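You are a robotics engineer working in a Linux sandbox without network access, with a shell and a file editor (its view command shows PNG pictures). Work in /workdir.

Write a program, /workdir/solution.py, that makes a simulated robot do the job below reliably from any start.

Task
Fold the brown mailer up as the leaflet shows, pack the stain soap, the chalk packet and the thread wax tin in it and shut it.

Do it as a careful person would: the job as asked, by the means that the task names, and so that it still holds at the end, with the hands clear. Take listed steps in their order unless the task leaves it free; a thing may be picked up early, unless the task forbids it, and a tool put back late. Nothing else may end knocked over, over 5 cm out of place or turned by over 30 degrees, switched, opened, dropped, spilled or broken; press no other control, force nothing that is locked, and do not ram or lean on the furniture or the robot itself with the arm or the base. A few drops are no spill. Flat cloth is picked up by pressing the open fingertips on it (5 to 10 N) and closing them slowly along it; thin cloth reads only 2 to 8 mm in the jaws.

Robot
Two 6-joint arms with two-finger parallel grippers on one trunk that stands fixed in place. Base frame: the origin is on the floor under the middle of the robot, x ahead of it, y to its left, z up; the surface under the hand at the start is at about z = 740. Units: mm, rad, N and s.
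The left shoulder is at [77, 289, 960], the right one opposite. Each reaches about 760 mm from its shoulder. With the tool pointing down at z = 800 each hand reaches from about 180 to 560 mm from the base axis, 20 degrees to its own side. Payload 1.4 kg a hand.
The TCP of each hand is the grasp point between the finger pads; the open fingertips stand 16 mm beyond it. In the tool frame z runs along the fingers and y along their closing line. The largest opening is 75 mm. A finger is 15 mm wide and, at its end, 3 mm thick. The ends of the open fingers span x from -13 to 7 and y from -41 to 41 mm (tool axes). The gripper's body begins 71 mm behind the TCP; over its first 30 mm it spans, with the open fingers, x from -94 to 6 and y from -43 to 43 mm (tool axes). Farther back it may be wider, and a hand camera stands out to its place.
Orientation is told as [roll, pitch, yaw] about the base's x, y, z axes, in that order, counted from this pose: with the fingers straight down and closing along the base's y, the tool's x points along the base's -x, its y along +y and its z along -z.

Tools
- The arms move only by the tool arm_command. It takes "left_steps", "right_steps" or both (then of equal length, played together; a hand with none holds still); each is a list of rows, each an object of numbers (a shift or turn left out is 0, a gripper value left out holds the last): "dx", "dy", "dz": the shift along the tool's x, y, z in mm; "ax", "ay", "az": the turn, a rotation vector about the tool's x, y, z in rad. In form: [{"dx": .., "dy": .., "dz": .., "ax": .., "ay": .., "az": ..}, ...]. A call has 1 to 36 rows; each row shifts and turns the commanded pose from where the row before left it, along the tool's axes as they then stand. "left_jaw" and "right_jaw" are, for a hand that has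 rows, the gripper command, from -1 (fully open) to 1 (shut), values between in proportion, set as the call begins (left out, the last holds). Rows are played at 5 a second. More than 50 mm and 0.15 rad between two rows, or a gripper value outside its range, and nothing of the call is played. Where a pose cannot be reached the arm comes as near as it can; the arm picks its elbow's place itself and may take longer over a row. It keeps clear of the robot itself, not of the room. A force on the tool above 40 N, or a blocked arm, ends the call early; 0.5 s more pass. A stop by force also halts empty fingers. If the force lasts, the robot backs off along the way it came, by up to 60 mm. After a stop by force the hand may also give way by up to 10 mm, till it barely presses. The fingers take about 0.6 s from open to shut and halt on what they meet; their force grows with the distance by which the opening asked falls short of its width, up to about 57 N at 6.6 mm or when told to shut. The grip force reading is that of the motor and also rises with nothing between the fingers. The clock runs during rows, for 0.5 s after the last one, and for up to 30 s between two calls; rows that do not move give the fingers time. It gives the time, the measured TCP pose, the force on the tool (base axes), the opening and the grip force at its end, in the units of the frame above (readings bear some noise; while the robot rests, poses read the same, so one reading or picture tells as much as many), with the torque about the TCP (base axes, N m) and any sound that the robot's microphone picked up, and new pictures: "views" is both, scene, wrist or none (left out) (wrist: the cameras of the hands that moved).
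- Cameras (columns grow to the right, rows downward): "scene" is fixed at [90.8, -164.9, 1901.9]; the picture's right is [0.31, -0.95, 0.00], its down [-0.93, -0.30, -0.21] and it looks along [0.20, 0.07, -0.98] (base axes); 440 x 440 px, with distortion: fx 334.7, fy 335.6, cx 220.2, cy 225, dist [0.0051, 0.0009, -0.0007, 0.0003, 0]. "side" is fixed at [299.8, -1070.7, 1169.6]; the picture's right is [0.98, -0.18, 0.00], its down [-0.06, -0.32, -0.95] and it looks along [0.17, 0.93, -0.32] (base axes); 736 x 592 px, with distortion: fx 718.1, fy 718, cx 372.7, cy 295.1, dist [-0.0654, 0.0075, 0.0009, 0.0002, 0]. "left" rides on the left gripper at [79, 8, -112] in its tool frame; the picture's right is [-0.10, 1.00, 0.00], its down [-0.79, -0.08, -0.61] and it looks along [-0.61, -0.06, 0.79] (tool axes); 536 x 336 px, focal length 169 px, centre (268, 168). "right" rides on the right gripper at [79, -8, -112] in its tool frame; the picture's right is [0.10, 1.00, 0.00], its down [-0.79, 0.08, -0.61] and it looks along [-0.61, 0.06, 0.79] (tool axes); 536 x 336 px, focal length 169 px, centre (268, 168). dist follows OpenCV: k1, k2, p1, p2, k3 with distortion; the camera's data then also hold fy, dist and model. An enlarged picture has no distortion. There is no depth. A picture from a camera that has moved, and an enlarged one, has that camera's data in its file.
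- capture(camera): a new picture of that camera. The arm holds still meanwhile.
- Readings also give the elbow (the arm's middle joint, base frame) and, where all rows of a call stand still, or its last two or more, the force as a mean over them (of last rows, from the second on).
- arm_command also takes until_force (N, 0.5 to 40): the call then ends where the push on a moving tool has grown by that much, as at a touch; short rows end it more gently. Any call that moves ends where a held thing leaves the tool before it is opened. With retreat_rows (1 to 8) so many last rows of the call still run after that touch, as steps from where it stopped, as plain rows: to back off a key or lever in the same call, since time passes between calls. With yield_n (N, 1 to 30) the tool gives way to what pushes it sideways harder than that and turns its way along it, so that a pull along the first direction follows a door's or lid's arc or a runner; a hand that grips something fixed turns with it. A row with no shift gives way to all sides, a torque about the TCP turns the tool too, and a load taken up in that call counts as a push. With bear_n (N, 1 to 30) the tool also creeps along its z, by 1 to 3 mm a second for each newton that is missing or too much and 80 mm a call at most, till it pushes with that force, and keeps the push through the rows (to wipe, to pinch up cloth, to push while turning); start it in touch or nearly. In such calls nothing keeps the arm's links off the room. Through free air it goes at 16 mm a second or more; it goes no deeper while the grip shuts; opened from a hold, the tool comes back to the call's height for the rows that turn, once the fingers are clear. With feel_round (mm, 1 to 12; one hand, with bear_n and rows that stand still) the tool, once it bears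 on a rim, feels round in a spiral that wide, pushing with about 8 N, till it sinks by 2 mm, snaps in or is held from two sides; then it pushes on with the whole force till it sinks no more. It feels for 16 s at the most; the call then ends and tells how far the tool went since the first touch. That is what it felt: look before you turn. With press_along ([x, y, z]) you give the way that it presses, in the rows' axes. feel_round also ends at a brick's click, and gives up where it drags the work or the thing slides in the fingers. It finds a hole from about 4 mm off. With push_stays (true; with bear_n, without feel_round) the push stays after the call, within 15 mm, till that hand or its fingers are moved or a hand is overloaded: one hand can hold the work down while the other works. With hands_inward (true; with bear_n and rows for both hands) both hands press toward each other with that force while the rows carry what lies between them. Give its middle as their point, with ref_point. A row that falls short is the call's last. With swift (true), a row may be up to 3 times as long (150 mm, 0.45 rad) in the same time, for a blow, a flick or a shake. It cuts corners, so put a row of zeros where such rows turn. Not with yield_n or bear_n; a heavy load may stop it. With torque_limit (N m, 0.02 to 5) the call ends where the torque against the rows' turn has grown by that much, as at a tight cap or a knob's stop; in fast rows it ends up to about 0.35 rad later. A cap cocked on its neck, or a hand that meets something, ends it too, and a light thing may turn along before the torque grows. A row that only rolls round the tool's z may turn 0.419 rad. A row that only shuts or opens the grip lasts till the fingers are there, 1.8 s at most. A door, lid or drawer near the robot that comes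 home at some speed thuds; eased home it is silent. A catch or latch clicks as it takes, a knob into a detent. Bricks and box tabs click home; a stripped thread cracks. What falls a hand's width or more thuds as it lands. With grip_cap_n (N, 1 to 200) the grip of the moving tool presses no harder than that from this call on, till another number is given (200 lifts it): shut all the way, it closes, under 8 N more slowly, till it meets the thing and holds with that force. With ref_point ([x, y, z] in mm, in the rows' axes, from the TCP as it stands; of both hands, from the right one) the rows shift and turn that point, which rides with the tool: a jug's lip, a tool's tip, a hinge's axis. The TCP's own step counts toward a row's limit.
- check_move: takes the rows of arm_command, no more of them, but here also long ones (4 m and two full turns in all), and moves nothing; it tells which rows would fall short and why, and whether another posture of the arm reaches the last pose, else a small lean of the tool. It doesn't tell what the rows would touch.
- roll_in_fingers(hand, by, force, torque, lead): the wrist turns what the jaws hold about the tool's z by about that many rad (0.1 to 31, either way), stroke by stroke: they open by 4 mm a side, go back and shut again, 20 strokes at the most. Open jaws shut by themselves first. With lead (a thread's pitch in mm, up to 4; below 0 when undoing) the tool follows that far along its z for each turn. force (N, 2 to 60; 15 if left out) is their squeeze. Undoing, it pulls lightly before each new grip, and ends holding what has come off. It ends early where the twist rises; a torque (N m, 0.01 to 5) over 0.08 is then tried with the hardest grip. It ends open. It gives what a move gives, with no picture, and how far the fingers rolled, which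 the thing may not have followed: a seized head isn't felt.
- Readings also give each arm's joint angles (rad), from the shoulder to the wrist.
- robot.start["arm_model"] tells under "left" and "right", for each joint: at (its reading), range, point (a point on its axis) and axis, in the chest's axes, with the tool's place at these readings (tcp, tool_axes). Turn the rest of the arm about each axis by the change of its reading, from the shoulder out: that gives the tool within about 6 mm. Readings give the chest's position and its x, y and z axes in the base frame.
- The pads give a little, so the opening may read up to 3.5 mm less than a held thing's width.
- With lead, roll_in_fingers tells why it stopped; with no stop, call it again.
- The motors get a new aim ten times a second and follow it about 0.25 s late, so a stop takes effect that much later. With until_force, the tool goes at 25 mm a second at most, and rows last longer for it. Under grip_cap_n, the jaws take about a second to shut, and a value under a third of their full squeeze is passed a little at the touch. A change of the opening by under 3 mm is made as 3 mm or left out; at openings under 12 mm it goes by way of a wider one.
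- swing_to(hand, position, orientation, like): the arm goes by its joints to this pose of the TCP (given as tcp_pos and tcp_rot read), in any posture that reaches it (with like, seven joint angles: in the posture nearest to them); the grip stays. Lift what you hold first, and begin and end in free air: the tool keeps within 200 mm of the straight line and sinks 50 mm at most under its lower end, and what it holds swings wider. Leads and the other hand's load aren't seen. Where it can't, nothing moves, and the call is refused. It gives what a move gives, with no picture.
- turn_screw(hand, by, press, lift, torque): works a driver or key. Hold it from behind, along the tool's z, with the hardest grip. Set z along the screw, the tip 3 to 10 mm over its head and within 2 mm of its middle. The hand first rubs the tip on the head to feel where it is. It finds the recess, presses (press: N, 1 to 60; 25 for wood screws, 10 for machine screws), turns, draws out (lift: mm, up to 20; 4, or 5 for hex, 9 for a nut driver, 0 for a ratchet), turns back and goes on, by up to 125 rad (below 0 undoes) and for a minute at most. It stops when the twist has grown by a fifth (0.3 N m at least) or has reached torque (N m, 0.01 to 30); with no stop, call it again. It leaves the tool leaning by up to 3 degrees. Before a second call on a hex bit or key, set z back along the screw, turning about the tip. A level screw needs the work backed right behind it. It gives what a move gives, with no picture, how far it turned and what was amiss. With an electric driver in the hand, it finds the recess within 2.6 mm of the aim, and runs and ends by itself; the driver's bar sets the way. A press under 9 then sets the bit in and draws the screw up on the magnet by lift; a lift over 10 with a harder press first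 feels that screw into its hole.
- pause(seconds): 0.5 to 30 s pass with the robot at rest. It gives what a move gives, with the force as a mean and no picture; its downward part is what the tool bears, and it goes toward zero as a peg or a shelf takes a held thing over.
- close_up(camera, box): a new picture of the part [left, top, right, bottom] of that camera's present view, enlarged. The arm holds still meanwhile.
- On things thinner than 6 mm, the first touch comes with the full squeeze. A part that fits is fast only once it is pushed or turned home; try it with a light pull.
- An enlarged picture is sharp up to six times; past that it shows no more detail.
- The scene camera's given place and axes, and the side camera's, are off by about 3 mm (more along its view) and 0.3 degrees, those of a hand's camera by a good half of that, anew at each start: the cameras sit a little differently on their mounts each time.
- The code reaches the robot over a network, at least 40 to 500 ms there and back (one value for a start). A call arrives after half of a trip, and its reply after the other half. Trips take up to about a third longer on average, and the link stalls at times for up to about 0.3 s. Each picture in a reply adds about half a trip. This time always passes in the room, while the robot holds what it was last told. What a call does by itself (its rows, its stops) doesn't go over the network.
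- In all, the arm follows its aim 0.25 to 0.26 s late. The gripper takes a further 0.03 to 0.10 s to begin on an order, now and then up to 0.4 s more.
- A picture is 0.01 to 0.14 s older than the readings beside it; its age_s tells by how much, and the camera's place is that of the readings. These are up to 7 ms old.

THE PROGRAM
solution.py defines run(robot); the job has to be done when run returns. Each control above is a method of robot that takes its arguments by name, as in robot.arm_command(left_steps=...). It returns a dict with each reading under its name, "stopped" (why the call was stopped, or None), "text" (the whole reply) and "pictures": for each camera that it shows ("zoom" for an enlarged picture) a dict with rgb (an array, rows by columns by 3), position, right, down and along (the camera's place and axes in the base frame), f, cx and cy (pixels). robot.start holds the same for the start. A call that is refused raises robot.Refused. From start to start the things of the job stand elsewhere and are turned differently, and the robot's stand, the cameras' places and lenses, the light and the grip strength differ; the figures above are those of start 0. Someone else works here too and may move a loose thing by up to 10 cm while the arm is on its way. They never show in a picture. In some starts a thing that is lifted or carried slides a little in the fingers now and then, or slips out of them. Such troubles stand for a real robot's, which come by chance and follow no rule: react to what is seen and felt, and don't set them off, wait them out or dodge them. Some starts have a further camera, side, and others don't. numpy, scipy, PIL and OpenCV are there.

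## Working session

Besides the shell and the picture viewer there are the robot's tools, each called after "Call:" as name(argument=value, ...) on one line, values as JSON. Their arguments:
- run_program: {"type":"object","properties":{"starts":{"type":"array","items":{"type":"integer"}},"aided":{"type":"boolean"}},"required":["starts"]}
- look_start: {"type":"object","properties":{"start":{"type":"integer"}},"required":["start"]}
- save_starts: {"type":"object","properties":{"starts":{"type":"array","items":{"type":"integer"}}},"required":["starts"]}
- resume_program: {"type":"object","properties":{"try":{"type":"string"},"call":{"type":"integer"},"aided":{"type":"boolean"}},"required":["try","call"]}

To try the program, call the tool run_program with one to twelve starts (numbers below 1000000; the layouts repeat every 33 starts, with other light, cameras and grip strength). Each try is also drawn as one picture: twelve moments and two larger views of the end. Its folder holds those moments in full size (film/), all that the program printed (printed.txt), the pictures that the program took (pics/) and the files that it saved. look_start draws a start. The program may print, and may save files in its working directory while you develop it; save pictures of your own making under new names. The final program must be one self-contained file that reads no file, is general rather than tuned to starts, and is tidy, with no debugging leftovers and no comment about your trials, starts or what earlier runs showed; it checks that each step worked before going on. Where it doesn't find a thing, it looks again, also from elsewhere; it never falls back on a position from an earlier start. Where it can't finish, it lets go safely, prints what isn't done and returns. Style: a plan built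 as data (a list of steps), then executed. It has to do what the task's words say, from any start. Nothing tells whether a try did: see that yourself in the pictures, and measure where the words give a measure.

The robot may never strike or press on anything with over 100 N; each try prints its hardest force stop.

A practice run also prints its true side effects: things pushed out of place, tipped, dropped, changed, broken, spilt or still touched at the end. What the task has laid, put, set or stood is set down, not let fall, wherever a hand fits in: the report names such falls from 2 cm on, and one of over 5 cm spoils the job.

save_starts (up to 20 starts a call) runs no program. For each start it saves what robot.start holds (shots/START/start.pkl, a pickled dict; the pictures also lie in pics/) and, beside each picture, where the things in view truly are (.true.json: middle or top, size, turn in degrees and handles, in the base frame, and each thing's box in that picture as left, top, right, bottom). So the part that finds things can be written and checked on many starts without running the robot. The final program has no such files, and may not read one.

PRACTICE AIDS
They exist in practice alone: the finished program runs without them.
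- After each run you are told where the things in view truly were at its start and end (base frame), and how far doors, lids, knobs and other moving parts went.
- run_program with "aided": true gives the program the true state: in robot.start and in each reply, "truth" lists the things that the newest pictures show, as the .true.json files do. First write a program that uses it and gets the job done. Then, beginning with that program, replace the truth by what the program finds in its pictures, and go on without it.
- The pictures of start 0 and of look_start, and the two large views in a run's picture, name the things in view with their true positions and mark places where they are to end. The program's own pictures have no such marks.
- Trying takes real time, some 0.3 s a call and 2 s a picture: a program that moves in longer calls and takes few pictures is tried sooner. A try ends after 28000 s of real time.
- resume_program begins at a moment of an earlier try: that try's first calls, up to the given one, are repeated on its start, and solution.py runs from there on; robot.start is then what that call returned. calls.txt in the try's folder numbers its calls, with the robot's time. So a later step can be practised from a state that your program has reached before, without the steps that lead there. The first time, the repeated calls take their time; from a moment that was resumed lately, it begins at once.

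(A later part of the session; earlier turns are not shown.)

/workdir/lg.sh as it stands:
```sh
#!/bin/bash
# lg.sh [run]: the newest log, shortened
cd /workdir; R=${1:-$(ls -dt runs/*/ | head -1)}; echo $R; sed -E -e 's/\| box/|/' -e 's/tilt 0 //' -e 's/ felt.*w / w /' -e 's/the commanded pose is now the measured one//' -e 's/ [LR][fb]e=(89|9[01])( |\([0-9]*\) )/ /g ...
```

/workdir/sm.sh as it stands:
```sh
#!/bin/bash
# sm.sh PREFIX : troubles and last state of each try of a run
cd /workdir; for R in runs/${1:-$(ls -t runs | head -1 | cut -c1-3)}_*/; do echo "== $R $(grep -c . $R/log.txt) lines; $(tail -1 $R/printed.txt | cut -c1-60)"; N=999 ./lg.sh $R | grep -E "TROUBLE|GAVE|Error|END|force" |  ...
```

Call:
run_program(starts=[0,2,5,9,11,13,7,3], aided=true)

```text
start 0: the program ran to its end; ended at 1469 s after 805 calls; force stops 0; side effects: none; picture: runs/111_start0/film.png
truly, at the start (base frame, mm): brown mailer middle [279.0, -58.0, 741.0], turned -91.0 degrees; stain soap middle [239.0, 310.0, 749.0], turned 39.0 degrees; brown mailer inside top [283.0, -59.0, 743.0], turned -91.0 degrees; chalk packet middle [567.0, 89.0, 748.0], turned -180.0 degrees; thread wax tin middle [414.0, -346.0, 748.0], turned 39.0 degrees; brown mailer right back ear middle [371.0, -188.0, 741.0], turned to 0.0 degrees (shut 90.0, open 0.0); brown mailer left wall top middle [284.0, 117.0, 741.0], turned to 0.0 degrees (shut 90.0, open 0.0); brown mailer left inner wall middle [285.0, 155.0, 741.0], turned to 0.0 degrees (shut 90.0, open 0.0); brown mailer left outer wall middle [283.0, 80.0, 741.0], turned to 0.0 degrees (shut 90.0, open 0.0); brown mailer right outer wall middle [276.0, -196.0, 741.0], turned to 0.0 degrees (shut 90.0, open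 0.0); brown mailer left back ear middle [377.0, 67.0, 741.0], turned to 0.0 degrees (shut 90.0, open 0.0); brown mailer right wall top middle [275.0, -234.0, 741.0], turned to 0.0 degrees (shut 90.0, open 0.0); brown mailer right inner wall middle [274.0, -271.0, 741.0], turned to 0.0 degrees (shut 90.0, open 0.0); brown mailer right lid wing middle [467.0, -181.0, 741.0], turned to 0.0 degrees (shut 90.0, open 0.0); brown mailer back wall middle [375.0, -61.0, 741.0], turned to -0.0 degrees (shut 90.0, open 0.0); brown mailer left front ear middle [188.0, 71.0, 741.0], turned to -0.0 degrees (shut 90.0, open 0.0)
truly, at the end (base frame, mm): brown mailer middle [389.0, -8.0, 741.0], turned -88.0 degrees; stain soap middle [387.0, 48.0, 752.0], turned 0.0 degrees; brown mailer inside top [393.0, -8.0, 743.0], turned -88.0 degrees; chalk packet middle [368.0, -11.0, 751.0], turned -177.0 degrees; thread wax tin middle [421.0, -62.0, 751.0], turned 47.0 degrees; brown mailer right wall top middle [393.0, -108.0, 810.0], turned to 91.3 degrees (shut 90.0, open 0.0); brown mailer left wall top middle [385.0, 92.0, 811.0], turned to 90.2 degrees (shut 90.0, open 0.0); brown mailer right front ear middle [359.0, -109.0, 775.0], turned to 89.5 degrees (shut 90.0, open 0.0); brown mailer left front ear middle [351.0, 91.0, 775.0], turned to 89.8 degrees (shut 90.0, open 0.0); brown mailer right outer wall middle [393.0, -112.0, 776.0], turned to 89.6 degrees (shut 90.0, open 0.0); brown mailer right lid wing middle [393.0, -100.0, 782.0], turned to 90.7 degrees (shut 90.0, open 0.0); brown mailer right inner wall middle [393.0, -104.0, 776.0], turned to 88.1 degrees (shut 90.0, open 0.0); brown mailer left outer wall middle [385.0, 95.0, 776.0], turned to 89.6 degrees (shut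 90.0, open 0.0); brown mailer left lid wing middle [387.0, 84.0, 782.0], turned to 90.5 degrees (shut 90.0, open 0.0); brown mailer left inner wall middle [386.0, 88.0, 777.0], turned to 89.2 degrees (shut 90.0, open 0.0); brown mailer right back ear middle [426.0, -107.0, 774.0], turned to 89.6 degrees (shut 90.0, open 0.0)
truly, parts that move: brown mailer right back ear turns from 90 (shut) to 0 (open) degrees: 0 at the start, -20 to 154 on the way, 89.6 at the end; brown mailer left wall top turns from 90 (shut) to 0 (open) degrees: 0 at the start, -0.2 to 98.8 on the way, 90.2 at the end; brown mailer left inner wall turns from 90 (shut) to 0 (open) degrees: 0 at the start, -0.2 to 110.1 on the way, 89.2 at the end; brown mailer left outer wall turns from 90 (shut) to 0 (open) degrees: 0 at the start, -0.1 to 90.4 on the way, 89.6 at the end; brown mailer right outer wall turns from 90 (shut) to 0 (open) degrees: 0 at the start, -0.1 to 92.1 on the way, 89.6 at the end; brown mailer left back ear turns from 90 (shut) to 0 (open) degrees: 0 at the start, -20 to 161.9 on the way, 90 at the end; brown mailer right wall top turns from 90 (shut) to 0 (open) degrees: 0 at the start, -0.4 to 156.8 on the way, 91.3 at the end; brown mailer right inner wall turns from 90 (shut) to 0 (open) degrees: 0 at the start, -18.3 to 108.4 on the way, 88.1 at the end
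Trouble at 'roll the right side wall in': the right side wall does not fold shut.
Trouble at 'roll the right side wall in': the right side wall does not fold shut.

start 2: the program ran to its end; ended at 1137 s after 625 calls; force stops 0; side effects: none; picture: runs/111_start2/film.png
truly, at the start (base frame, mm): brown mailer middle [409.0, -183.0, 741.0], turned 52.0 degrees; stain soap middle [437.0, 227.0, 749.0], turned 172.0 degrees; brown mailer inside top [406.0, -180.0, 743.0], turned 52.0 degrees; chalk packet middle [579.0, 302.0, 748.0], turned 102.0 degrees; thread wax tin middle [587.0, -401.0, 748.0], turned -72.0 degrees; brown mailer right lid wing middle [330.0, 27.0, 741.0], turned to 0.0 degrees (shut 90.0, open 0.0); brown mailer tuck flap middle [186.0, -11.0, 741.0], turned to -0.0 degrees (shut 90.0, open 0.0); brown mailer lid middle [258.0, -66.0, 741.0], turned to -0.0 degrees (shut 90.0, open 0.0); brown mailer right back ear middle [412.0, -24.0, 741.0], turned to 0.0 degrees (shut 90.0, open 0.0); brown mailer back wall middle [333.0, -124.0, 741.0], turned to -0.0 degrees (shut 90.0, open 0.0); brown mailer left back ear middle [256.0, -226.0, 741.0], turned to 0.0 degrees (shut 90.0, open 0.0); brown mailer left lid wing middle [186.0, -159.0, 741.0], turned to 0.0 degrees (shut 90.0, open 0.0); brown mailer left outer wall middle [324.0, -292.0, 741.0], turned to 0.0 degrees (shut 90.0, open 0.0); brown mailer left wall top middle [301.0, -322.0, 741.0], turned to 0.0 degrees (shut 90.0, open 0.0); brown mailer left inner wall middle [279.0, -352.0, 741.0], turned to 0.0 degrees (shut 90.0, open 0.0); brown mailer right outer wall middle [493.0, -74.0, 741.0], turned to 0.0 degrees (shut 90.0, open 0.0)
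truly, at the end (base frame, mm): brown mailer middle [396.0, 1.0, 741.0], turned -87.0 degrees; stain soap middle [390.0, 60.0, 752.0], turned -179.0 degrees; brown mailer inside top [400.0, 1.0, 743.0], turned -87.0 degrees; chalk packet middle [374.0, -1.0, 751.0], turned 93.0 degrees; thread wax tin middle [418.0, -56.0, 751.0], turned -60.0 degrees; brown mailer left wall top middle [391.0, 101.0, 811.0], turned to 89.5 degrees (shut 90.0, open 0.0); brown mailer right wall top middle [401.0, -99.0, 811.0], turned to 82.0 degrees (shut 90.0, open 0.0); brown mailer left front ear middle [356.0, 99.0, 775.0], turned to 89.5 degrees (shut 90.0, open 0.0); brown mailer right front ear middle [367.0, -101.0, 775.0], turned to 89.6 degrees (shut 90.0, open 0.0); brown mailer left outer wall middle [390.0, 104.0, 776.0], turned to 89.6 degrees (shut 90.0, open 0.0); brown mailer left lid wing middle [392.0, 93.0, 782.0], turned to 90.1 degrees (shut 90.0, open 0.0); brown mailer left inner wall middle [391.0, 97.0, 777.0], turned to 89.9 degrees (shut 90.0, open 0.0); brown mailer right outer wall middle [401.0, -103.0, 776.0], turned to 89.7 degrees (shut 90.0, open 0.0); brown mailer right lid wing middle [402.0, -91.0, 782.0], turned to 89.9 degrees (shut 90.0, open 0.0); brown mailer right inner wall middle [401.0, -96.0, 777.0], turned to 97.4 degrees (shut 90.0, open 0.0); brown mailer left back ear middle [424.0, 102.0, 774.0], turned to 89.6 degrees (shut 90.0, open 0.0)
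truly, parts that move: brown mailer right lid wing turns from 90 (shut) to 0 (open) degrees: 0 at the start, 0 to 168.4 on the way, 89.9 at the end; brown mailer tuck flap turns from 90 (shut) to 0 (open) degrees: -0 at the start, -0 to 124.7 on the way, 88.4 at the end; brown mailer lid turns from 90 (shut) to 0 (open) degrees: -0 at the start, -11.8 to 91.2 on the way, 91.2 at the end; brown mailer right back ear turns from 90 (shut) to 0 (open) degrees: 0 at the start, -16.9 to 154.3 on the way, 89.6 at the end; brown mailer back wall turns from 90 (shut) to 0 (open) degrees: -0 at the start, -0.1 to 143.6 on the way, 91 at the end; brown mailer left back ear turns from 90 (shut) to 0 (open) degrees: 0 at the start, -16.9 to 154.8 on the way, 89.6 at the end; brown mailer left lid wing turns from 90 (shut) to 0 (open) degrees: 0 at the start, 0 to 169.5 on the way, 90.1 at the end; brown mailer left outer wall turns from 90 (shut) to 0 (open) degrees: 0 at the start, -0.1 to 90.4 on the way, 89.6 at the end

start 5: the program ran to its end; ended at 1669 s after 832 calls; force stops 0; side effects: none; picture: runs/111_start5/film.png
truly, at the start (base frame, mm): brown mailer middle [363.0, 83.0, 741.0], turned -95.0 degrees; stain soap middle [247.0, 310.0, 749.0], turned 161.0 degrees; brown mailer inside top [367.0, 83.0, 743.0], turned -95.0 degrees; chalk packet middle [417.0, 389.0, 748.0], turned -141.0 degrees; thread wax tin middle [329.0, -319.0, 748.0], turned -90.0 degrees; brown mailer right front ear middle [257.0, -35.0, 741.0], turned to -0.0 degrees (shut 90.0, open 0.0); brown mailer right outer wall middle [350.0, -54.0, 741.0], turned to 0.0 degrees (shut 90.0, open 0.0); brown mailer right wall top middle [346.0, -92.0, 741.0],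 turned to 0.0 degrees (shut 90.0, open 0.0); brown mailer front wall middle [267.0, 92.0, 741.0], turned to 0.0 degrees (shut 90.0, open 0.0); brown mailer right inner wall middle [343.0, -129.0, 741.0], turned to 0.0 degrees (shut 90.0, open 0.0); brown mailer left front ear middle [280.0, 219.0, 741.0], turned to -0.0 degrees (shut 90.0, open 0.0); brown mailer left outer wall middle [375.0, 221.0, 741.0], turned to 0.0 degrees (shut 90.0, open 0.0); brown mailer right back ear middle [445.0, -53.0, 741.0], turned to 0.0 degrees (shut 90.0, open 0.0); brown mailer left wall top middle [379.0, 258.0, 741.0], turned to 0.0 degrees (shut 90.0, open 0.0); brown mailer left inner wall middle [382.0, 295.0, 741.0], turned to 0.0 degrees (shut 90.0, open 0.0); brown mailer back wall middle [458.0, 74.0, 741.0], turned to -0.0 degrees (shut 90.0, open 0.0)
truly, at the end (base frame, mm): brown mailer middle [394.0, -6.0, 741.0], turned -90.0 degrees; stain soap middle [398.0, 49.0, 752.0], turned 179.0 degrees; brown mailer inside top [398.0, -6.0, 743.0], turned -90.0 degrees; chalk packet middle [376.0, -9.0, 751.0], turned 179.0 degrees; thread wax tin middle [423.0, -63.0, 751.0], turned -87.0 degrees; brown mailer left wall top middle [394.0, 94.0, 811.0], turned to 80.9 degrees (shut 90.0, open 0.0); brown mailer right wall top middle [394.0, -106.0, 811.0], turned to 78.4 degrees (shut 90.0, open 0.0); brown mailer left front ear middle [360.0, 94.0, 775.0], turned to 89.6 degrees (shut 90.0, open 0.0); brown mailer right front ear middle [359.0, -106.0, 775.0], turned to 89.6 degrees (shut 90.0, open 0.0); brown mailer left outer wall middle [394.0, 97.0, 776.0], turned to 89.7 degrees (shut 90.0, open 0.0); brown mailer left lid wing middle [395.0, 85.0, 782.0],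 turned to 91.2 degrees (shut 90.0, open 0.0); brown mailer right outer wall middle [394.0, -110.0, 776.0], turned to 89.7 degrees (shut 90.0, open 0.0); brown mailer right lid wing middle [395.0, -98.0, 782.0], turned to 89.3 degrees (shut 90.0, open 0.0); brown mailer left inner wall middle [394.0, 90.0, 778.0], turned to 98.4 degrees (shut 90.0, open 0.0); brown mailer right inner wall middle [394.0, -103.0, 778.0], turned to 100.8 degrees (shut 90.0, open 0.0); brown mailer left back ear middle [428.0, 94.0, 774.0], turned to 89.6 degrees (shut 90.0, open 0.0)
truly, parts that move: brown mailer right front ear turns from 90 (shut) to 0 (open) degrees: -0 at the start, -11.2 to 151.4 on the way, 89.6 at the end; brown mailer right outer wall turns from 90 (shut) to 0 (open) degrees: 0 at the start, -0.1 to 91.6 on the way, 89.7 at the end; brown mailer right wall top turns from 90 (shut) to 0 (open) degrees: 0 at the start, -9.7 to 93.7 on the way, 78.4 at the end; brown mailer front wall turns from 90 (shut) to 0 (open) degrees: 0 at the start, -2.2 to 140.4 on the way, 89.3 at the end; brown mailer right inner wall turns from 90 (shut) to 0 (open) degrees: 0 at the start, -0.1 to 127 on the way, 100.8 at the end; brown mailer left front ear turns from 90 (shut) to 0 (open) degrees: -0 at the start, -11.2 to 151.1 on the way, 89.6 at the end; brown mailer left outer wall turns from 90 (shut) to 0 (open) degrees: 0 at the start, -1.3 to 90.4 on the way, 89.7 at the end; brown mailer right back ear turns from 90 (shut) to 0 (open) degrees: 0 at the start, -23 to 153.6 on the way, 89.6 at the end
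Trouble at 'clear the table round the blank': the chalk packet is not between the fingers.
Trouble at 'roll the right side wall in': the right hand has come to the end of its reach.
Trouble at 'roll the right side wall in': the right side wall's tabs have not clicked home.
Trouble at 'roll the left side wall in': the left hand has come to the end of its reach.

start 9: the program ran to its end; ended at 1505 s after 871 calls; force stops 0; side effects: none; picture: runs/111_start9/film.png
truly, at the start (base frame, mm): brown mailer middle [463.0, -65.0, 741.0], turned 36.0 degrees; stain soap middle [492.0, 253.0, 749.0], turned 1.0 degrees; brown mailer inside top [460.0, -62.0, 743.0], turned 36.0 degrees; chalk packet middle [386.0, 314.0, 748.0], turned -15.0 degrees; thread wax tin middle [598.0, -419.0, 748.0], turned 142.0 degrees; brown mailer left wall top middle [321.0, -169.0, 741.0], turned to 0.0 degrees (shut 90.0, open 0.0); brown mailer left inner wall middle [290.0, -190.0, 741.0], turned to 0.0 degrees (shut 90.0, open 0.0); brown mailer left outer wall middle [351.0, -146.0, 741.0], turned to 0.0 degrees (shut 90.0, open 0.0); brown mailer left back ear middle [304.0, -64.0, 741.0], turned to 0.0 degrees (shut 90.0, open 0.0); brown mailer left front ear middle [415.0, -217.0, 741.0], turned to -0.0 degrees (shut 90.0, open 0.0); brown mailer left lid wing middle [255.0, 20.0, 741.0], turned to 0.0 degrees (shut 90.0, open 0.0); brown mailer back wall middle [406.0, 13.0, 741.0], turned to -0.0 degrees (shut 90.0, open 0.0); brown mailer front wall middle [519.0, -143.0, 741.0], turned to 0.0 degrees (shut 90.0, open 0.0); brown mailer lid middle [351.0, 89.0, 741.0], turned to -0.0 degrees (shut 90.0, open 0.0); brown mailer tuck flap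 middle [297.0, 162.0, 741.0], turned to -0.0 degrees (shut 90.0, open 0.0); brown mailer right back ear middle [510.0, 86.0, 741.0], turned to 0.0 degrees (shut 90.0, open 0.0)
truly, at the end (base frame, mm): brown mailer middle [617.0, -203.0, 741.0], turned -85.0 degrees; stain soap middle [602.0, -133.0, 752.0], turned 5.0 degrees; brown mailer inside top [621.0, -203.0, 743.0], turned -85.0 degrees; chalk packet middle [585.0, -199.0, 751.0], turned 5.0 degrees; thread wax tin middle [632.0, -260.0, 751.0], turned 156.0 degrees; brown mailer tuck flap middle [575.0, -207.0, 910.0], turned to 45.4 degrees (shut 90.0, open 0.0); brown mailer front wall middle [556.0, -208.0, 776.0], turned to 90.0 degrees (shut 90.0, open 0.0); brown mailer right lid wing middle [628.0, -294.0, 843.0], turned to 90.2 degrees (shut 90.0, open 0.0); brown mailer lid middle [641.0, -201.0, 858.0], turned to 35.9 degrees (shut 90.0, open 0.0); brown mailer left lid wing middle [613.0, -111.0, 843.0], turned to 89.6 degrees (shut 90.0, open 0.0); brown mailer right front ear middle [592.0, -306.0, 775.0], turned to 89.6 degrees (shut 90.0, open 0.0); brown mailer right wall top middle [625.0, -303.0, 811.0], turned to 88.0 degrees (shut 90.0, open 0.0); brown mailer left front ear middle [575.0, -106.0, 775.0], turned to 89.5 degrees (shut 90.0, open 0.0); brown mailer left wall top middle [608.0, -103.0, 811.0], turned to 88.8 degrees (shut 90.0, open 0.0); brown mailer right inner wall middle [625.0, -299.0, 777.0], turned to 91.4 degrees (shut 90.0, open 0.0); brown mailer right outer wall middle [626.0, -306.0, 776.0], turned to 89.6 degrees (shut 90.0, open 0.0)
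truly, parts that move: brown mailer left wall top turns from 90 (shut) to 0 (open) degrees: 0 at the start, 0 to 98.3 on the way, 88.8 at the end; brown mailer left inner wall turns from 90 (shut) to 0 (open) degrees: 0 at the start, -0.5 to 110.2 on the way, 90.6 at the end; brown mailer left outer wall turns from 90 (shut) to 0 (open) degrees: 0 at the start, -0.1 to 90.4 on the way, 89.6 at the end; brown mailer left back ear turns from 90 (shut) to 0 (open) degrees: 0 at the start, -17.3 to 161.7 on the way, 89.6 at the end; brown mailer left front ear turns from 90 (shut) to 0 (open) degrees: -0 at the start, -12.5 to 149.6 on the way, 89.5 at the end; brown mailer left lid wing turns from 90 (shut) to 0 (open) degrees: 0 at the start, 0 to 167.5 on the way, 89.6 at the end; brown mailer back wall turns from 90 (shut) to 0 (open) degrees: -0 at the start, -0.1 to 143.8 on the way, 90.9 at the end; brown mailer front wall turns from 90 (shut) to 0 (open) degrees: 0 at the start, -1.9 to 141 on the way, 90 at the end
Trouble at 'clear the table round the blank': the stain soap is not between the fingers.
Trouble at 'fold the right ears in': the right front ear stands at 73 degrees.
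Trouble at 'fold the left ears in': the left front ear stands at 70 degrees.
Trouble at 'pack the chalk packet': the chalk packet is not to be seen.
Trouble at 'pack the chalk packet': the chalk packet is not to be seen.
Trouble at 'fold the tuck and shut the lid': the lid stands at 5 degrees and the tuck stands at 40 degrees.
Trouble at 'fold the tuck and shut the lid': the lid stands at 36 degrees and the tuck stands at 43 degrees.
Trouble at 'fold the tuck and shut the lid': the front wall is not between the fingers.
Trouble at 'fold the tuck and shut the lid': the front wall is not between the fingers.
Trouble at 'fold the tuck and shut the lid': the front wall is not between the fingers.
Trouble at 'fold the tuck and shut the lid': the mailer's front wall is out of reach.

start 11: the program ran to its end; ended at 1119 s after 615 calls; force stops 0; side effects: none; picture: runs/111_start11/film.png
truly, at the start (base frame, mm): brown mailer middle [386.0, 27.0, 741.0], turned -90.0 degrees; stain soap middle [674.0, 365.0, 749.0], turned -121.0 degrees; brown mailer inside top [390.0, 27.0, 743.0], turned -90.0 degrees; chalk packet middle [663.0, 255.0, 748.0], turned 104.0 degrees; thread wax tin middle [617.0, -275.0, 748.0], turned -91.0 degrees; brown mailer right front ear middle [291.0, -100.0, 741.0], turned to -0.0 degrees (shut 90.0, open 0.0); brown mailer right outer wall middle [385.0, -111.0, 741.0], turned to 0.0 degrees (shut 90.0, open 0.0); brown mailer right wall top middle [385.0, -149.0, 741.0], turned to 0.0 degrees (shut 90.0, open 0.0); brown mailer right inner wall middle [385.0, -186.0, 741.0], turned to 0.0 degrees (shut 90.0, open 0.0); brown mailer front wall middle [290.0, 27.0, 741.0], turned to 0.0 degrees (shut 90.0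, open 0.0); brown mailer right back ear middle [480.0, -101.0, 741.0], turned to 0.0 degrees (shut 90.0, open 0.0); brown mailer back wall middle [482.0, 27.0, 741.0], turned to -0.0 degrees (shut 90.0, open 0.0); brown mailer right lid wing middle [576.0, -92.0, 741.0], turned to 0.0 degrees (shut 90.0, open 0.0); brown mailer left front ear middle [292.0, 155.0, 741.0], turned to -0.0 degrees (shut 90.0, open 0.0); brown mailer left outer wall middle [386.0, 165.0, 741.0], turned to 0.0 degrees (shut 90.0, open 0.0); brown mailer left inner wall middle [387.0, 240.0, 741.0], turned to 0.0 degrees (shut 90.0, open 0.0)
truly, at the end (base frame, mm): brown mailer middle [384.0, 0.0, 741.0], turned -89.0 degrees; stain soap middle [385.0, 59.0, 752.0], turned 179.0 degrees; brown mailer inside top [388.0, 0.0, 743.0], turned -89.0 degrees; chalk packet middle [361.0, -1.0, 751.0], turned 91.0 degrees; thread wax tin middle [411.0, -54.0, 751.0], turned -92.0 degrees; brown mailer right wall top middle [385.0, -100.0, 811.0], turned to 83.1 degrees (shut 90.0, open 0.0); brown mailer left wall top middle [383.0, 100.0, 811.0], turned to 89.9 degrees (shut 90.0, open 0.0); brown mailer right front ear middle [351.0, -101.0, 775.0], turned to 89.6 degrees (shut 90.0, open 0.0); brown mailer right outer wall middle [385.0, -104.0, 776.0], turned to 89.6 degrees (shut 90.0, open 0.0); brown mailer left front ear middle [349.0, 99.0, 775.0], turned to 89.8 degrees (shut 90.0, open 0.0); brown mailer right lid wing middle [386.0, -92.0, 782.0], turned to 89.8 degrees (shut 90.0, open 0.0); brown mailer right inner wall middle [385.0, -97.0, 777.0], turned to 96.3 degrees (shut 90.0, open 0.0); brown mailer left outer wall middle [383.0, 103.0, 776.0], turned to 89.6 degrees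 (shut 90.0, open 0.0); brown mailer left lid wing middle [384.0, 91.0, 782.0], turned to 91.4 degrees (shut 90.0, open 0.0); brown mailer left inner wall middle [383.0, 96.0, 777.0], turned to 89.5 degrees (shut 90.0, open 0.0); brown mailer right back ear middle [418.0, -100.0, 774.0], turned to 89.6 degrees (shut 90.0, open 0.0)
truly, parts that move: brown mailer right front ear turns from 90 (shut) to 0 (open) degrees: -0 at the start, -14.2 to 152.6 on the way, 89.6 at the end; brown mailer right outer wall turns from 90 (shut) to 0 (open) degrees: 0 at the start, -0.1 to 90.5 on the way, 89.6 at the end; brown mailer right wall top turns from 90 (shut) to 0 (open) degrees: 0 at the start, -0.3 to 85.7 on the way, 83.1 at the end; brown mailer right inner wall turns from 90 (shut) to 0 (open) degrees: 0 at the start, 0 to 122.7 on the way, 96.3 at the end; brown mailer front wall turns from 90 (shut) to 0 (open) degrees: 0 at the start, -2.3 to 141.8 on the way, 89.3 at the end; brown mailer right back ear turns from 90 (shut) to 0 (open) degrees: 0 at the start, -14 to 150.8 on the way, 89.6 at the end; brown mailer back wall turns from 90 (shut) to 0 (open) degrees: -0 at the start, -0 to 142.7 on the way, 91 at the end; brown mailer right lid wing turns from 90 (shut) to 0 (open) degrees: 0 at the start, 0 to 168.5 on the way, 89.8 at the end

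start 13: the program ran to its end; ended at 1359 s after 600 calls; force stops 0; side effects: order box right inner is still touched; picture: runs/111_start13/film.png
truly, at the start (base frame, mm): brown mailer middle [575.0, 57.0, 741.0], turned 74.0 degrees; stain soap middle [492.0, 430.0, 749.0], turned -114.0 degrees; brown mailer inside top [571.0, 59.0, 743.0], turned 74.0 degrees; chalk packet middle [411.0, 336.0, 748.0], turned 73.0 degrees; thread wax tin middle [502.0, -341.0, 748.0], turned -134.0 degrees; brown mailer left lid wing middle [359.0, -3.0, 741.0], turned to 0.0 degrees (shut 90.0, open 0.0); brown mailer left back ear middle [448.0, -39.0, 741.0], turned to 0.0 degrees (shut 90.0, open 0.0); brown mailer tuck flap middle [305.0, 136.0, 741.0], turned to -0.0 degrees (shut 90.0, open 0.0); brown mailer right lid wing middle [424.0, 224.0, 741.0], turned to 0.0 degrees (shut 90.0, open 0.0); brown mailer left inner wall middle [515.0, -147.0, 741.0], turned to 0.0 degrees (shut 90.0, open 0.0); brown mailer left wall top middle [526.0, -111.0, 741.0], turned to 0.0 degrees (shut 90.0, open 0.0); brown mailer lid middle [392.0, 110.0, 741.0], turned to -0.0 degrees (shut 90.0, open 0.0); brown mailer left outer wall middle [536.0, -75.0, 741.0], turned to 0.0 degrees (shut 90.0, open 0.0); brown mailer back wall middle [482.0, 84.0, 741.0], turned to -0.0 degrees (shut 90.0, open 0.0); brown mailer right back ear middle [519.0, 206.0, 741.0], turned to 0.0 degrees (shut 90.0, open 0.0); brown mailer left front ear middle [630.0, -91.0, 741.0], turned to -0.0 degrees (shut 90.0, open 0.0)
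truly, at the end (base frame, mm): brown mailer middle [414.0, 1.0, 741.0], turned -87.0 degrees; stain soap middle [492.0, 430.0, 749.0], turned -114.0 degrees; brown mailer inside top [418.0, 1.0, 743.0], turned -87.0 degrees; chalk packet middle [375.0, 394.0, 748.0], turned 106.0 degrees; thread wax tin middle [502.0, -341.0, 748.0], turned -134.0 degrees; brown mailer right front ear middle [381.0, -102.0, 778.0], turned to 86.1 degrees (shut 90.0, open 0.0); brown mailer right inner wall middle [419.0, -114.0, 814.0], turned to 91.5 degrees (shut 90.0, open 0.0); brown mailer right wall top middle [421.0, -145.0, 800.0], turned to 17.3 degrees (shut 90.0, open 0.0); brown mailer right outer wall middle [420.0, -123.0, 769.0], turned to 52.5 degrees (shut 90.0, open 0.0); brown mailer left front ear middle [371.0, 98.0, 778.0], turned to 91.3 degrees (shut 90.0, open 0.0); brown mailer right back ear middle [455.0, -97.0, 777.0], turned to 89.7 degrees (shut 90.0, open 0.0); brown mailer front wall middle [349.0, -2.0, 776.0], turned to 83.7 degrees (shut 90.0, open 0.0); brown mailer right lid wing middle [493.0, -113.0, 870.0], turned to -1.3 degrees (shut 90.0, open 0.0); brown mailer left back ear middle [446.0, 100.0, 777.0], turned to 96.2 degrees (shut 90.0, open 0.0); brown mailer left lid wing middle [481.0, 122.0, 870.0], turned to 0.2 degrees (shut 90.0, open 0.0); brown mailer left outer wall middle [407.0, 139.0, 742.0], turned to 0.4 degrees (shut 90.0, open 0.0)
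truly, parts that move: brown mailer left lid wing turns from 90 (shut) to 0 (open) degrees: 0 at the start, 0 to 0.4 on the way, 0.2 at the end; brown mailer left back ear turns from 90 (shut) to 0 (open) degrees: 0 at the start, -22.9 to 163.2 on the way, 96.2 at the end; brown mailer tuck flap turns from 90 (shut) to 0 (open) degrees: -0 at the start, -0 to 0.2 on the way, 0 at the end; brown mailer right lid wing turns from 90 (shut) to 0 (open) degrees: 0 at the start, -3.5 to 0.4 on the way, -1.3 at the end; brown mailer left inner wall turns from 90 (shut) to 0 (open) degrees: 0 at the start, 0 to 1.1 on the way, 0.6 at the end; brown mailer left wall top turns from 90 (shut) to 0 (open) degrees: 0 at the start, -0.1 to 1.1 on the way, 0.4 at the end; brown mailer lid turns from 90 (shut) to 0 (open) degrees: -0 at the start, -1.2 to 2.5 on the way, -0.7 at the end; brown mailer left outer wall turns from 90 (shut) to 0 (open) degrees: 0 at the start, -0.1 to 1.9 on the way, 0.4 at the end
Trouble at 'fold the left ears in': the left front ear stands at 71 degrees.
Trouble at 'roll the right side wall in': the right side wall does not fold shut.
Trouble at 'roll the right side wall in': the right hand has come to the end of its reach.
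Trouble at 'roll the right side wall in': the right side wall does not fold shut.
The right hand does not draw back freely: the right hand has come to the end of its reach.
Trouble at 'roll the right side wall in': the right side wall does not fold shut.
Trouble at 'roll the right side wall in': the right side wall does not fold shut.
Trouble at 'roll the right side wall in': the right side wall does not fold shut.

start 7: the program ran to its end; ended at 1196 s after 642 calls; force stops 0; side effects: none; picture: runs/111_start7/film.png
truly, at the start (base frame, mm): brown mailer middle [486.0, 77.0, 741.0], turned -136.0 degrees; stain soap middle [474.0, 332.0, 749.0], turned 1.0 degrees; brown mailer inside top [489.0, 74.0, 743.0], turned -136.0 degrees; chalk packet middle [742.0, 310.0, 748.0], turned 130.0 degrees; thread wax tin middle [441.0, -304.0, 748.0], turned -101.0 degrees; brown mailer right inner wall middle [332.0, -71.0, 741.0], turned to 0.0 degrees (shut 90.0, open 0.0); brown mailer right wall top middle [359.0, -45.0, 741.0], turned to 0.0 degrees (shut 90.0, open 0.0); brown mailer right front ear middle [329.0, 57.0, 741.0], turned to -0.0 degrees (shut 90.0, open 0.0); brown mailer right outer wall middle [387.0, -19.0, 741.0], turned to 0.0 degrees (shut 90.0, open 0.0); brown mailer front wall middle [420.0, 146.0, 741.0], turned to 0.0 degrees (shut 90.0, open 0.0); brown mailer right back ear middle [460.0, -80.0, 741.0], turned to 0.0 degrees (shut 90.0, open 0.0); brown mailer left front ear middle [513.0, 233.0, 741.0], turned to -0.0 degrees (shut 90.0, open 0.0); brown mailer right lid wing middle [533.0, -143.0, 741.0], turned to 0.0 degrees (shut 90.0, open 0.0); brown mailer back wall middle [553.0, 7.0, 741.0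], turned to -0.0 degrees (shut 90.0, open 0.0); brown mailer left outer wall middle [586.0, 172.0, 741.0], turned to 0.0 degrees (shut 90.0, open 0.0); brown mailer left wall top middle [614.0, 198.0, 741.0], turned to 0.0 degrees (shut 90.0, open 0.0)
truly, at the end (base frame, mm): brown mailer middle [390.0, 10.0, 741.0], turned -89.0 degrees; stain soap middle [391.0, 69.0, 752.0], turned 0.0 degrees; brown mailer inside top [394.0, 10.0, 743.0], turned -89.0 degrees; chalk packet middle [368.0, 11.0, 751.0], turned -180.0 degrees; thread wax tin middle [421.0, -45.0, 751.0], turned -98.0 degrees; brown mailer left wall top middle [388.0, 111.0, 810.0], turned to 90.4 degrees (shut 90.0, open 0.0); brown mailer right wall top middle [391.0, -90.0, 811.0], turned to 89.5 degrees (shut 90.0, open 0.0); brown mailer left front ear middle [354.0, 110.0, 775.0], turned to 89.9 degrees (shut 90.0, open 0.0); brown mailer right front ear middle [357.0, -90.0, 775.0], turned to 89.5 degrees (shut 90.0, open 0.0); brown mailer left outer wall middle [388.0, 114.0, 776.0], turned to 89.6 degrees (shut 90.0, open 0.0); brown mailer left lid wing middle [389.0, 102.0, 782.0], turned to 90.0 degrees (shut 90.0, open 0.0); brown mailer left inner wall middle [388.0, 107.0, 776.0], turned to 89.0 degrees (shut 90.0, open 0.0); brown mailer right outer wall middle [391.0, -93.0, 776.0], turned to 89.6 degrees (shut 90.0, open 0.0); brown mailer right lid wing middle [392.0, -82.0, 782.0], turned to 89.9 degrees (shut 90.0, open 0.0); brown mailer right inner wall middle [391.0, -86.0, 777.0], turned to 89.9 degrees (shut 90.0, open 0.0); brown mailer left back ear middle [421.0, 111.0, 774.0], turned to 90.0 degrees (shut 90.0, open 0.0)
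truly, parts that move: brown mailer right inner wall turns from 90 (shut) to 0 (open) degrees: 0 at the start, -0.4 to 110.1 on the way, 89.9 at the end; brown mailer right wall top turns from 90 (shut) to 0 (open) degrees: 0 at the start, -0.4 to 98.4 on the way, 89.5 at the end; brown mailer right front ear turns from 90 (shut) to 0 (open) degrees: -0 at the start, -13.8 to 149.2 on the way, 89.5 at the end; brown mailer right outer wall turns from 90 (shut) to 0 (open) degrees: 0 at the start, -0.1 to 90.4 on the way, 89.6 at the end; brown mailer front wall turns from 90 (shut) to 0 (open) degrees: 0 at the start, -0.5 to 141.6 on the way, 89.3 at the end; brown mailer right back ear turns from 90 (shut) to 0 (open) degrees: 0 at the start, -21.5 to 157 on the way, 89.6 at the end; brown mailer left front ear turns from 90 (shut) to 0 (open) degrees: -0 at the start, -13.8 to 158.2 on the way, 89.9 at the end; brown mailer right lid wing turns from 90 (shut) to 0 (open) degrees: 0 at the start, 0 to 168.8 on the way, 89.9 at the end

start 3: the program ran to its end; ended at 1220 s after 666 calls; force stops 0; side effects: none; picture: runs/111_start3/film.png
truly, at the start (base frame, mm): brown mailer middle [394.0, -89.0, 741.0], turned -73.0 degrees; stain soap middle [460.0, 206.0, 749.0], turned 148.0 degrees; brown mailer inside top [398.0, -87.0, 743.0], turned -73.0 degrees; chalk packet middle [447.0, 302.0, 748.0], turned -146.0 degrees; thread wax tin middle [330.0, -350.0, 748.0], turned 95.0 degrees; brown mailer left wall top middle [343.0, 80.0, 741.0], turned to 0.0 degrees (shut 90.0, open 0.0); brown mailer left inner wall middle [333.0, 116.0, 741.0], turned to 0.0 degrees (shut 90.0, open 0.0); brown mailer left outer wall middle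 [354.0, 44.0, 741.0], turned to 0.0 degrees (shut 90.0, open 0.0); brown mailer left front ear middle [267.0, 7.0, 741.0], turned to -0.0 degrees (shut 90.0, open 0.0); brown mailer left back ear middle [448.0, 61.0, 741.0], turned to 0.0 degrees (shut 90.0, open 0.0); brown mailer front wall middle [302.0, -116.0, 741.0], turned to 0.0 degrees (shut 90.0, open 0.0); brown mailer right front ear middle [340.0, -238.0, 741.0], turned to -0.0 degrees (shut 90.0, open 0.0); brown mailer left lid wing middle [543.0, 79.0, 741.0], turned to 0.0 degrees (shut 90.0, open 0.0); brown mailer back wall middle [486.0, -61.0, 741.0], turned to -0.0 degrees (shut 90.0, open 0.0); brown mailer right outer wall middle [433.0, -221.0, 741.0], turned to 0.0 degrees (shut 90.0, open 0.0); brown mailer right wall top middle [444.0, -257.0, 741.0], turned to 0.0 degrees (shut 90.0, open 0.0)
truly, at the end (base frame, mm): brown mailer middle [412.0, 0.0, 741.0], turned -88.0 degrees; stain soap middle [411.0, 58.0, 752.0], turned -178.0 degrees; brown mailer inside top [416.0, 0.0, 743.0], turned -88.0 degrees; chalk packet middle [389.0, -2.0, 751.0], turned -177.0 degrees; thread wax tin middle [436.0, -54.0, 751.0], turned 167.0 degrees; brown mailer left wall top middle [408.0, 100.0, 811.0], turned to 89.7 degrees (shut 90.0, open 0.0); brown mailer right wall top middle [416.0, -100.0, 811.0], turned to 89.6 degrees (shut 90.0, open 0.0); brown mailer left front ear middle [373.0, 98.0, 775.0], turned to 89.7 degrees (shut 90.0, open 0.0); brown mailer right front ear middle [381.0, -102.0, 775.0], turned to 89.5 degrees (shut 90.0, open 0.0); brown mailer left outer wall middle [408.0, 103.0, 776.0], turned to 89.6 degrees (shut 90.0, open 0.0); brown mailer left lid wing middle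 [409.0, 92.0, 782.0], turned to 90.2 degrees (shut 90.0, open 0.0); brown mailer left inner wall middle [408.0, 96.0, 777.0], turned to 89.7 degrees (shut 90.0, open 0.0); brown mailer right outer wall middle [416.0, -104.0, 776.0], turned to 89.6 degrees (shut 90.0, open 0.0); brown mailer right lid wing middle [416.0, -92.0, 782.0], turned to 90.6 degrees (shut 90.0, open 0.0); brown mailer right inner wall middle [416.0, -96.0, 777.0], turned to 89.8 degrees (shut 90.0, open 0.0); brown mailer left back ear middle [441.0, 101.0, 774.0], turned to 89.6 degrees (shut 90.0, open 0.0)
truly, parts that move: brown mailer left wall top turns from 90 (shut) to 0 (open) degrees: 0 at the start, 0 to 99.1 on the way, 89.7 at the end; brown mailer left inner wall turns from 90 (shut) to 0 (open) degrees: 0 at the start, -0.2 to 110.6 on the way, 89.7 at the end; brown mailer left outer wall turns from 90 (shut) to 0 (open) degrees: 0 at the start, -1.9 to 90.4 on the way, 89.6 at the end; brown mailer left front ear turns from 90 (shut) to 0 (open) degrees: -0 at the start, -16.3 to 156.5 on the way, 89.7 at the end; brown mailer left back ear turns from 90 (shut) to 0 (open) degrees: 0 at the start, -18.2 to 153.2 on the way, 89.6 at the end; brown mailer front wall turns from 90 (shut) to 0 (open) degrees: 0 at the start, -0.9 to 142.4 on the way, 89.3 at the end; brown mailer right front ear turns from 90 (shut) to 0 (open) degrees: -0 at the start, -16.3 to 154.4 on the way, 89.5 at the end; brown mailer left lid wing turns from 90 (shut) to 0 (open) degrees: 0 at the start, 0 to 168.7 on the way, 90.2 at the end
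Trouble at 'fold the right ears in': the right front ear stands at 74 degrees.
```

```bash
cd /workdir; ./sm.sh
```

```text
== runs/111_start0/ 61 lines; Trouble at 'roll the right side wall in': the right side wal
[372] TROUBLE in roll_side_r : the right side wall does not fold shut @ ['roll_side:1665', 'squeeze:1640']
[450] TROUBLE in roll_side_r : the right side wall does not fold shut @ ['roll_side:1665', 'squeeze:1640']
END calls 805
[805] shut_lid_r: front=90 back=92 Lwing=90 Rwing=91 | 389 -8 -88 err -1.3 2.7 -0.0
== runs/111_start11/ 40 lines; 
END calls 615
[615] shut_lid_r: front=90 back=92 Rtop=83(90) Rinner=96(90) Lwing=91 Rwing=90(94) | 384 0 -89 err -1.2 -5.5 -0.6
== runs/111_start13/ 62 lines; Trouble at 'roll the right side wall in': the right side wal
[297] TROUBLE in fold_ears_l : the left front ear stands at 71 degrees @ []
[367] TROUBLE in roll_side_r : the right side wall does not fold shut @ ['roll_side:1665', 'squeeze:1640']
[410] TROUBLE in roll_side_r : the right hand has come to the end of its reach @ ['roll_side:1668', 'press:1644', 'grip:843', 'play:2017', 'play:787']
[448] TROUBLE in roll_side_r : the right side wall does not fold shut @ ['roll_side:1665', 'squeeze:1640']
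[486] TROUBLE in roll_side_r : the right side wall does not fold shut @ ['roll_side:1665', 'squeeze:1640']
[539] TROUBLE in roll_side_r : the right side wall does not fold shut @ ['roll_side:1665', 'squeeze:1640']
[592] TROUBLE in roll_side_r : the right side wall does not fold shut @ ['roll_side:1665', 'squeeze:1640']
GAVE UP at roll_side_r
[594] trouble: front=83(87) back=92(87) Rfe=96(106) Lbe=96(92) Rbe=114(95) Rtop=-12(30) Rinner=131(65) Rwing=-3 | 420 7 -84 err -21.4 -12.6 -5.8
== runs/111_start2/ 43 lines; 
END calls 625
[625] shut_lid_r: floor=0 front=90 back=92 Rtop=82(90) Rinner=97(90) Lwing=90 Rwing=90 | 396 1 -87 err -5.2 2.6 -0.2
== runs/111_start3/ 57 lines; Trouble at 'fold the right ears in': the right front ear sta
[243] TROUBLE in fold_ears_r : the right front ear stands at 74 degrees @ []
END calls 666
[666] shut_lid_r: floor=0 front=88 back=92 Lwing=90(94) Rwing=91 | 412 0 -88 err -3.1 -3.4 0.7
== runs/111_start5/ 71 lines; Trouble at 'roll the left side wall in': the left hand has c
[80] TROUBLE in clear_table : the chalk packet is not between the fingers @ ['clear_table:1351', 'set_aside:1338', 'carry:1280', 'check_held:1270']
[381] TROUBLE in roll_side_r : the right hand has come to the end of its reach @ ['roll_side:1668', 'press:1644', 'grip:843', 'play:2017', 'play:787']
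[510] TROUBLE in roll_side_r : the right side wall's tabs have not clicked home @ ['roll_side:1688']
[617] TROUBLE in roll_side_l : the left hand has come to the end of its reach @ ['roll_side:1668', 'press:1644', 'grip:843', 'play:2017', 'play:787']
END calls 832
[832] shut_lid_r: front=90 back=90 Ltop=81(72) Linner=98(114) Rtop=78(90) Rinner=101(90) Lwing=91 Rwing=89(94) | 394 -6 -90 err -6.8 -0.6 -0.4
== runs/111_start7/ 45 lines; 
END calls 642
[642] shut_lid_r: front=90 back=92 Lwing=90 Rwing=90 | 390 10 -89 err -2.5 -8.6 -0.0
== runs/111_start9/ 138 lines; Trouble at 'fold the tuck and shut the lid': the mailer's fr
[62] TROUBLE in clear_table : the stain soap is not between the fingers @ ['clear_table:1351', 'set_aside:1338', 'carry:1280', 'check_held:1270']
[270] TROUBLE in fold_ears_r : the right front ear stands at 73 degrees @ []
[350] TROUBLE in fold_ears_l : the left front ear stands at 70 degrees @ []
[560] TROUBLE in pack_packet : the chalk packet is not to be seen @ ['pack:1387', 'packed:1356', 'spot_item:1201']
[581] TROUBLE in pack_packet : the chalk packet is not to be seen @ ['pack:1361', 'packed:1356', 'spot_item:1201']
[754] TROUBLE in shut_lid_r : the lid stands at 5 degrees and the tuck stands at 40 degrees @ []
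[822] TROUBLE in shut_lid_r : the lid stands at 36 degrees and the tuck stands at 43 degrees @ []
[833] TROUBLE in shut_lid_r : the front wall is not between the fingers @ ['place_square:1527', 'shift_mailer:1508', 'pinch:1043']
[847] TROUBLE in shut_lid_r : the front wall is not between the fingers @ ['place_square:1527', 'shift_mailer:1508', 'pinch:1043']
[861] TROUBLE in shut_lid_r : the front wall is not between the fingers @ ['place_square:1527', 'shift_mailer:1508', 'pinch:1043']
[869] TROUBLE in shut_lid_r : the mailer's front wall is out of reach @ ['place_square:1527', 'shift_mailer:1504']
GAVE UP at shut_lid_r
[871] trouble: floor=0 front=90 lid=36(41) Lwing=90(100) Rwing=90 tuck=45 | 617 -203 -85 err -8.1 0.6 -0.2
```

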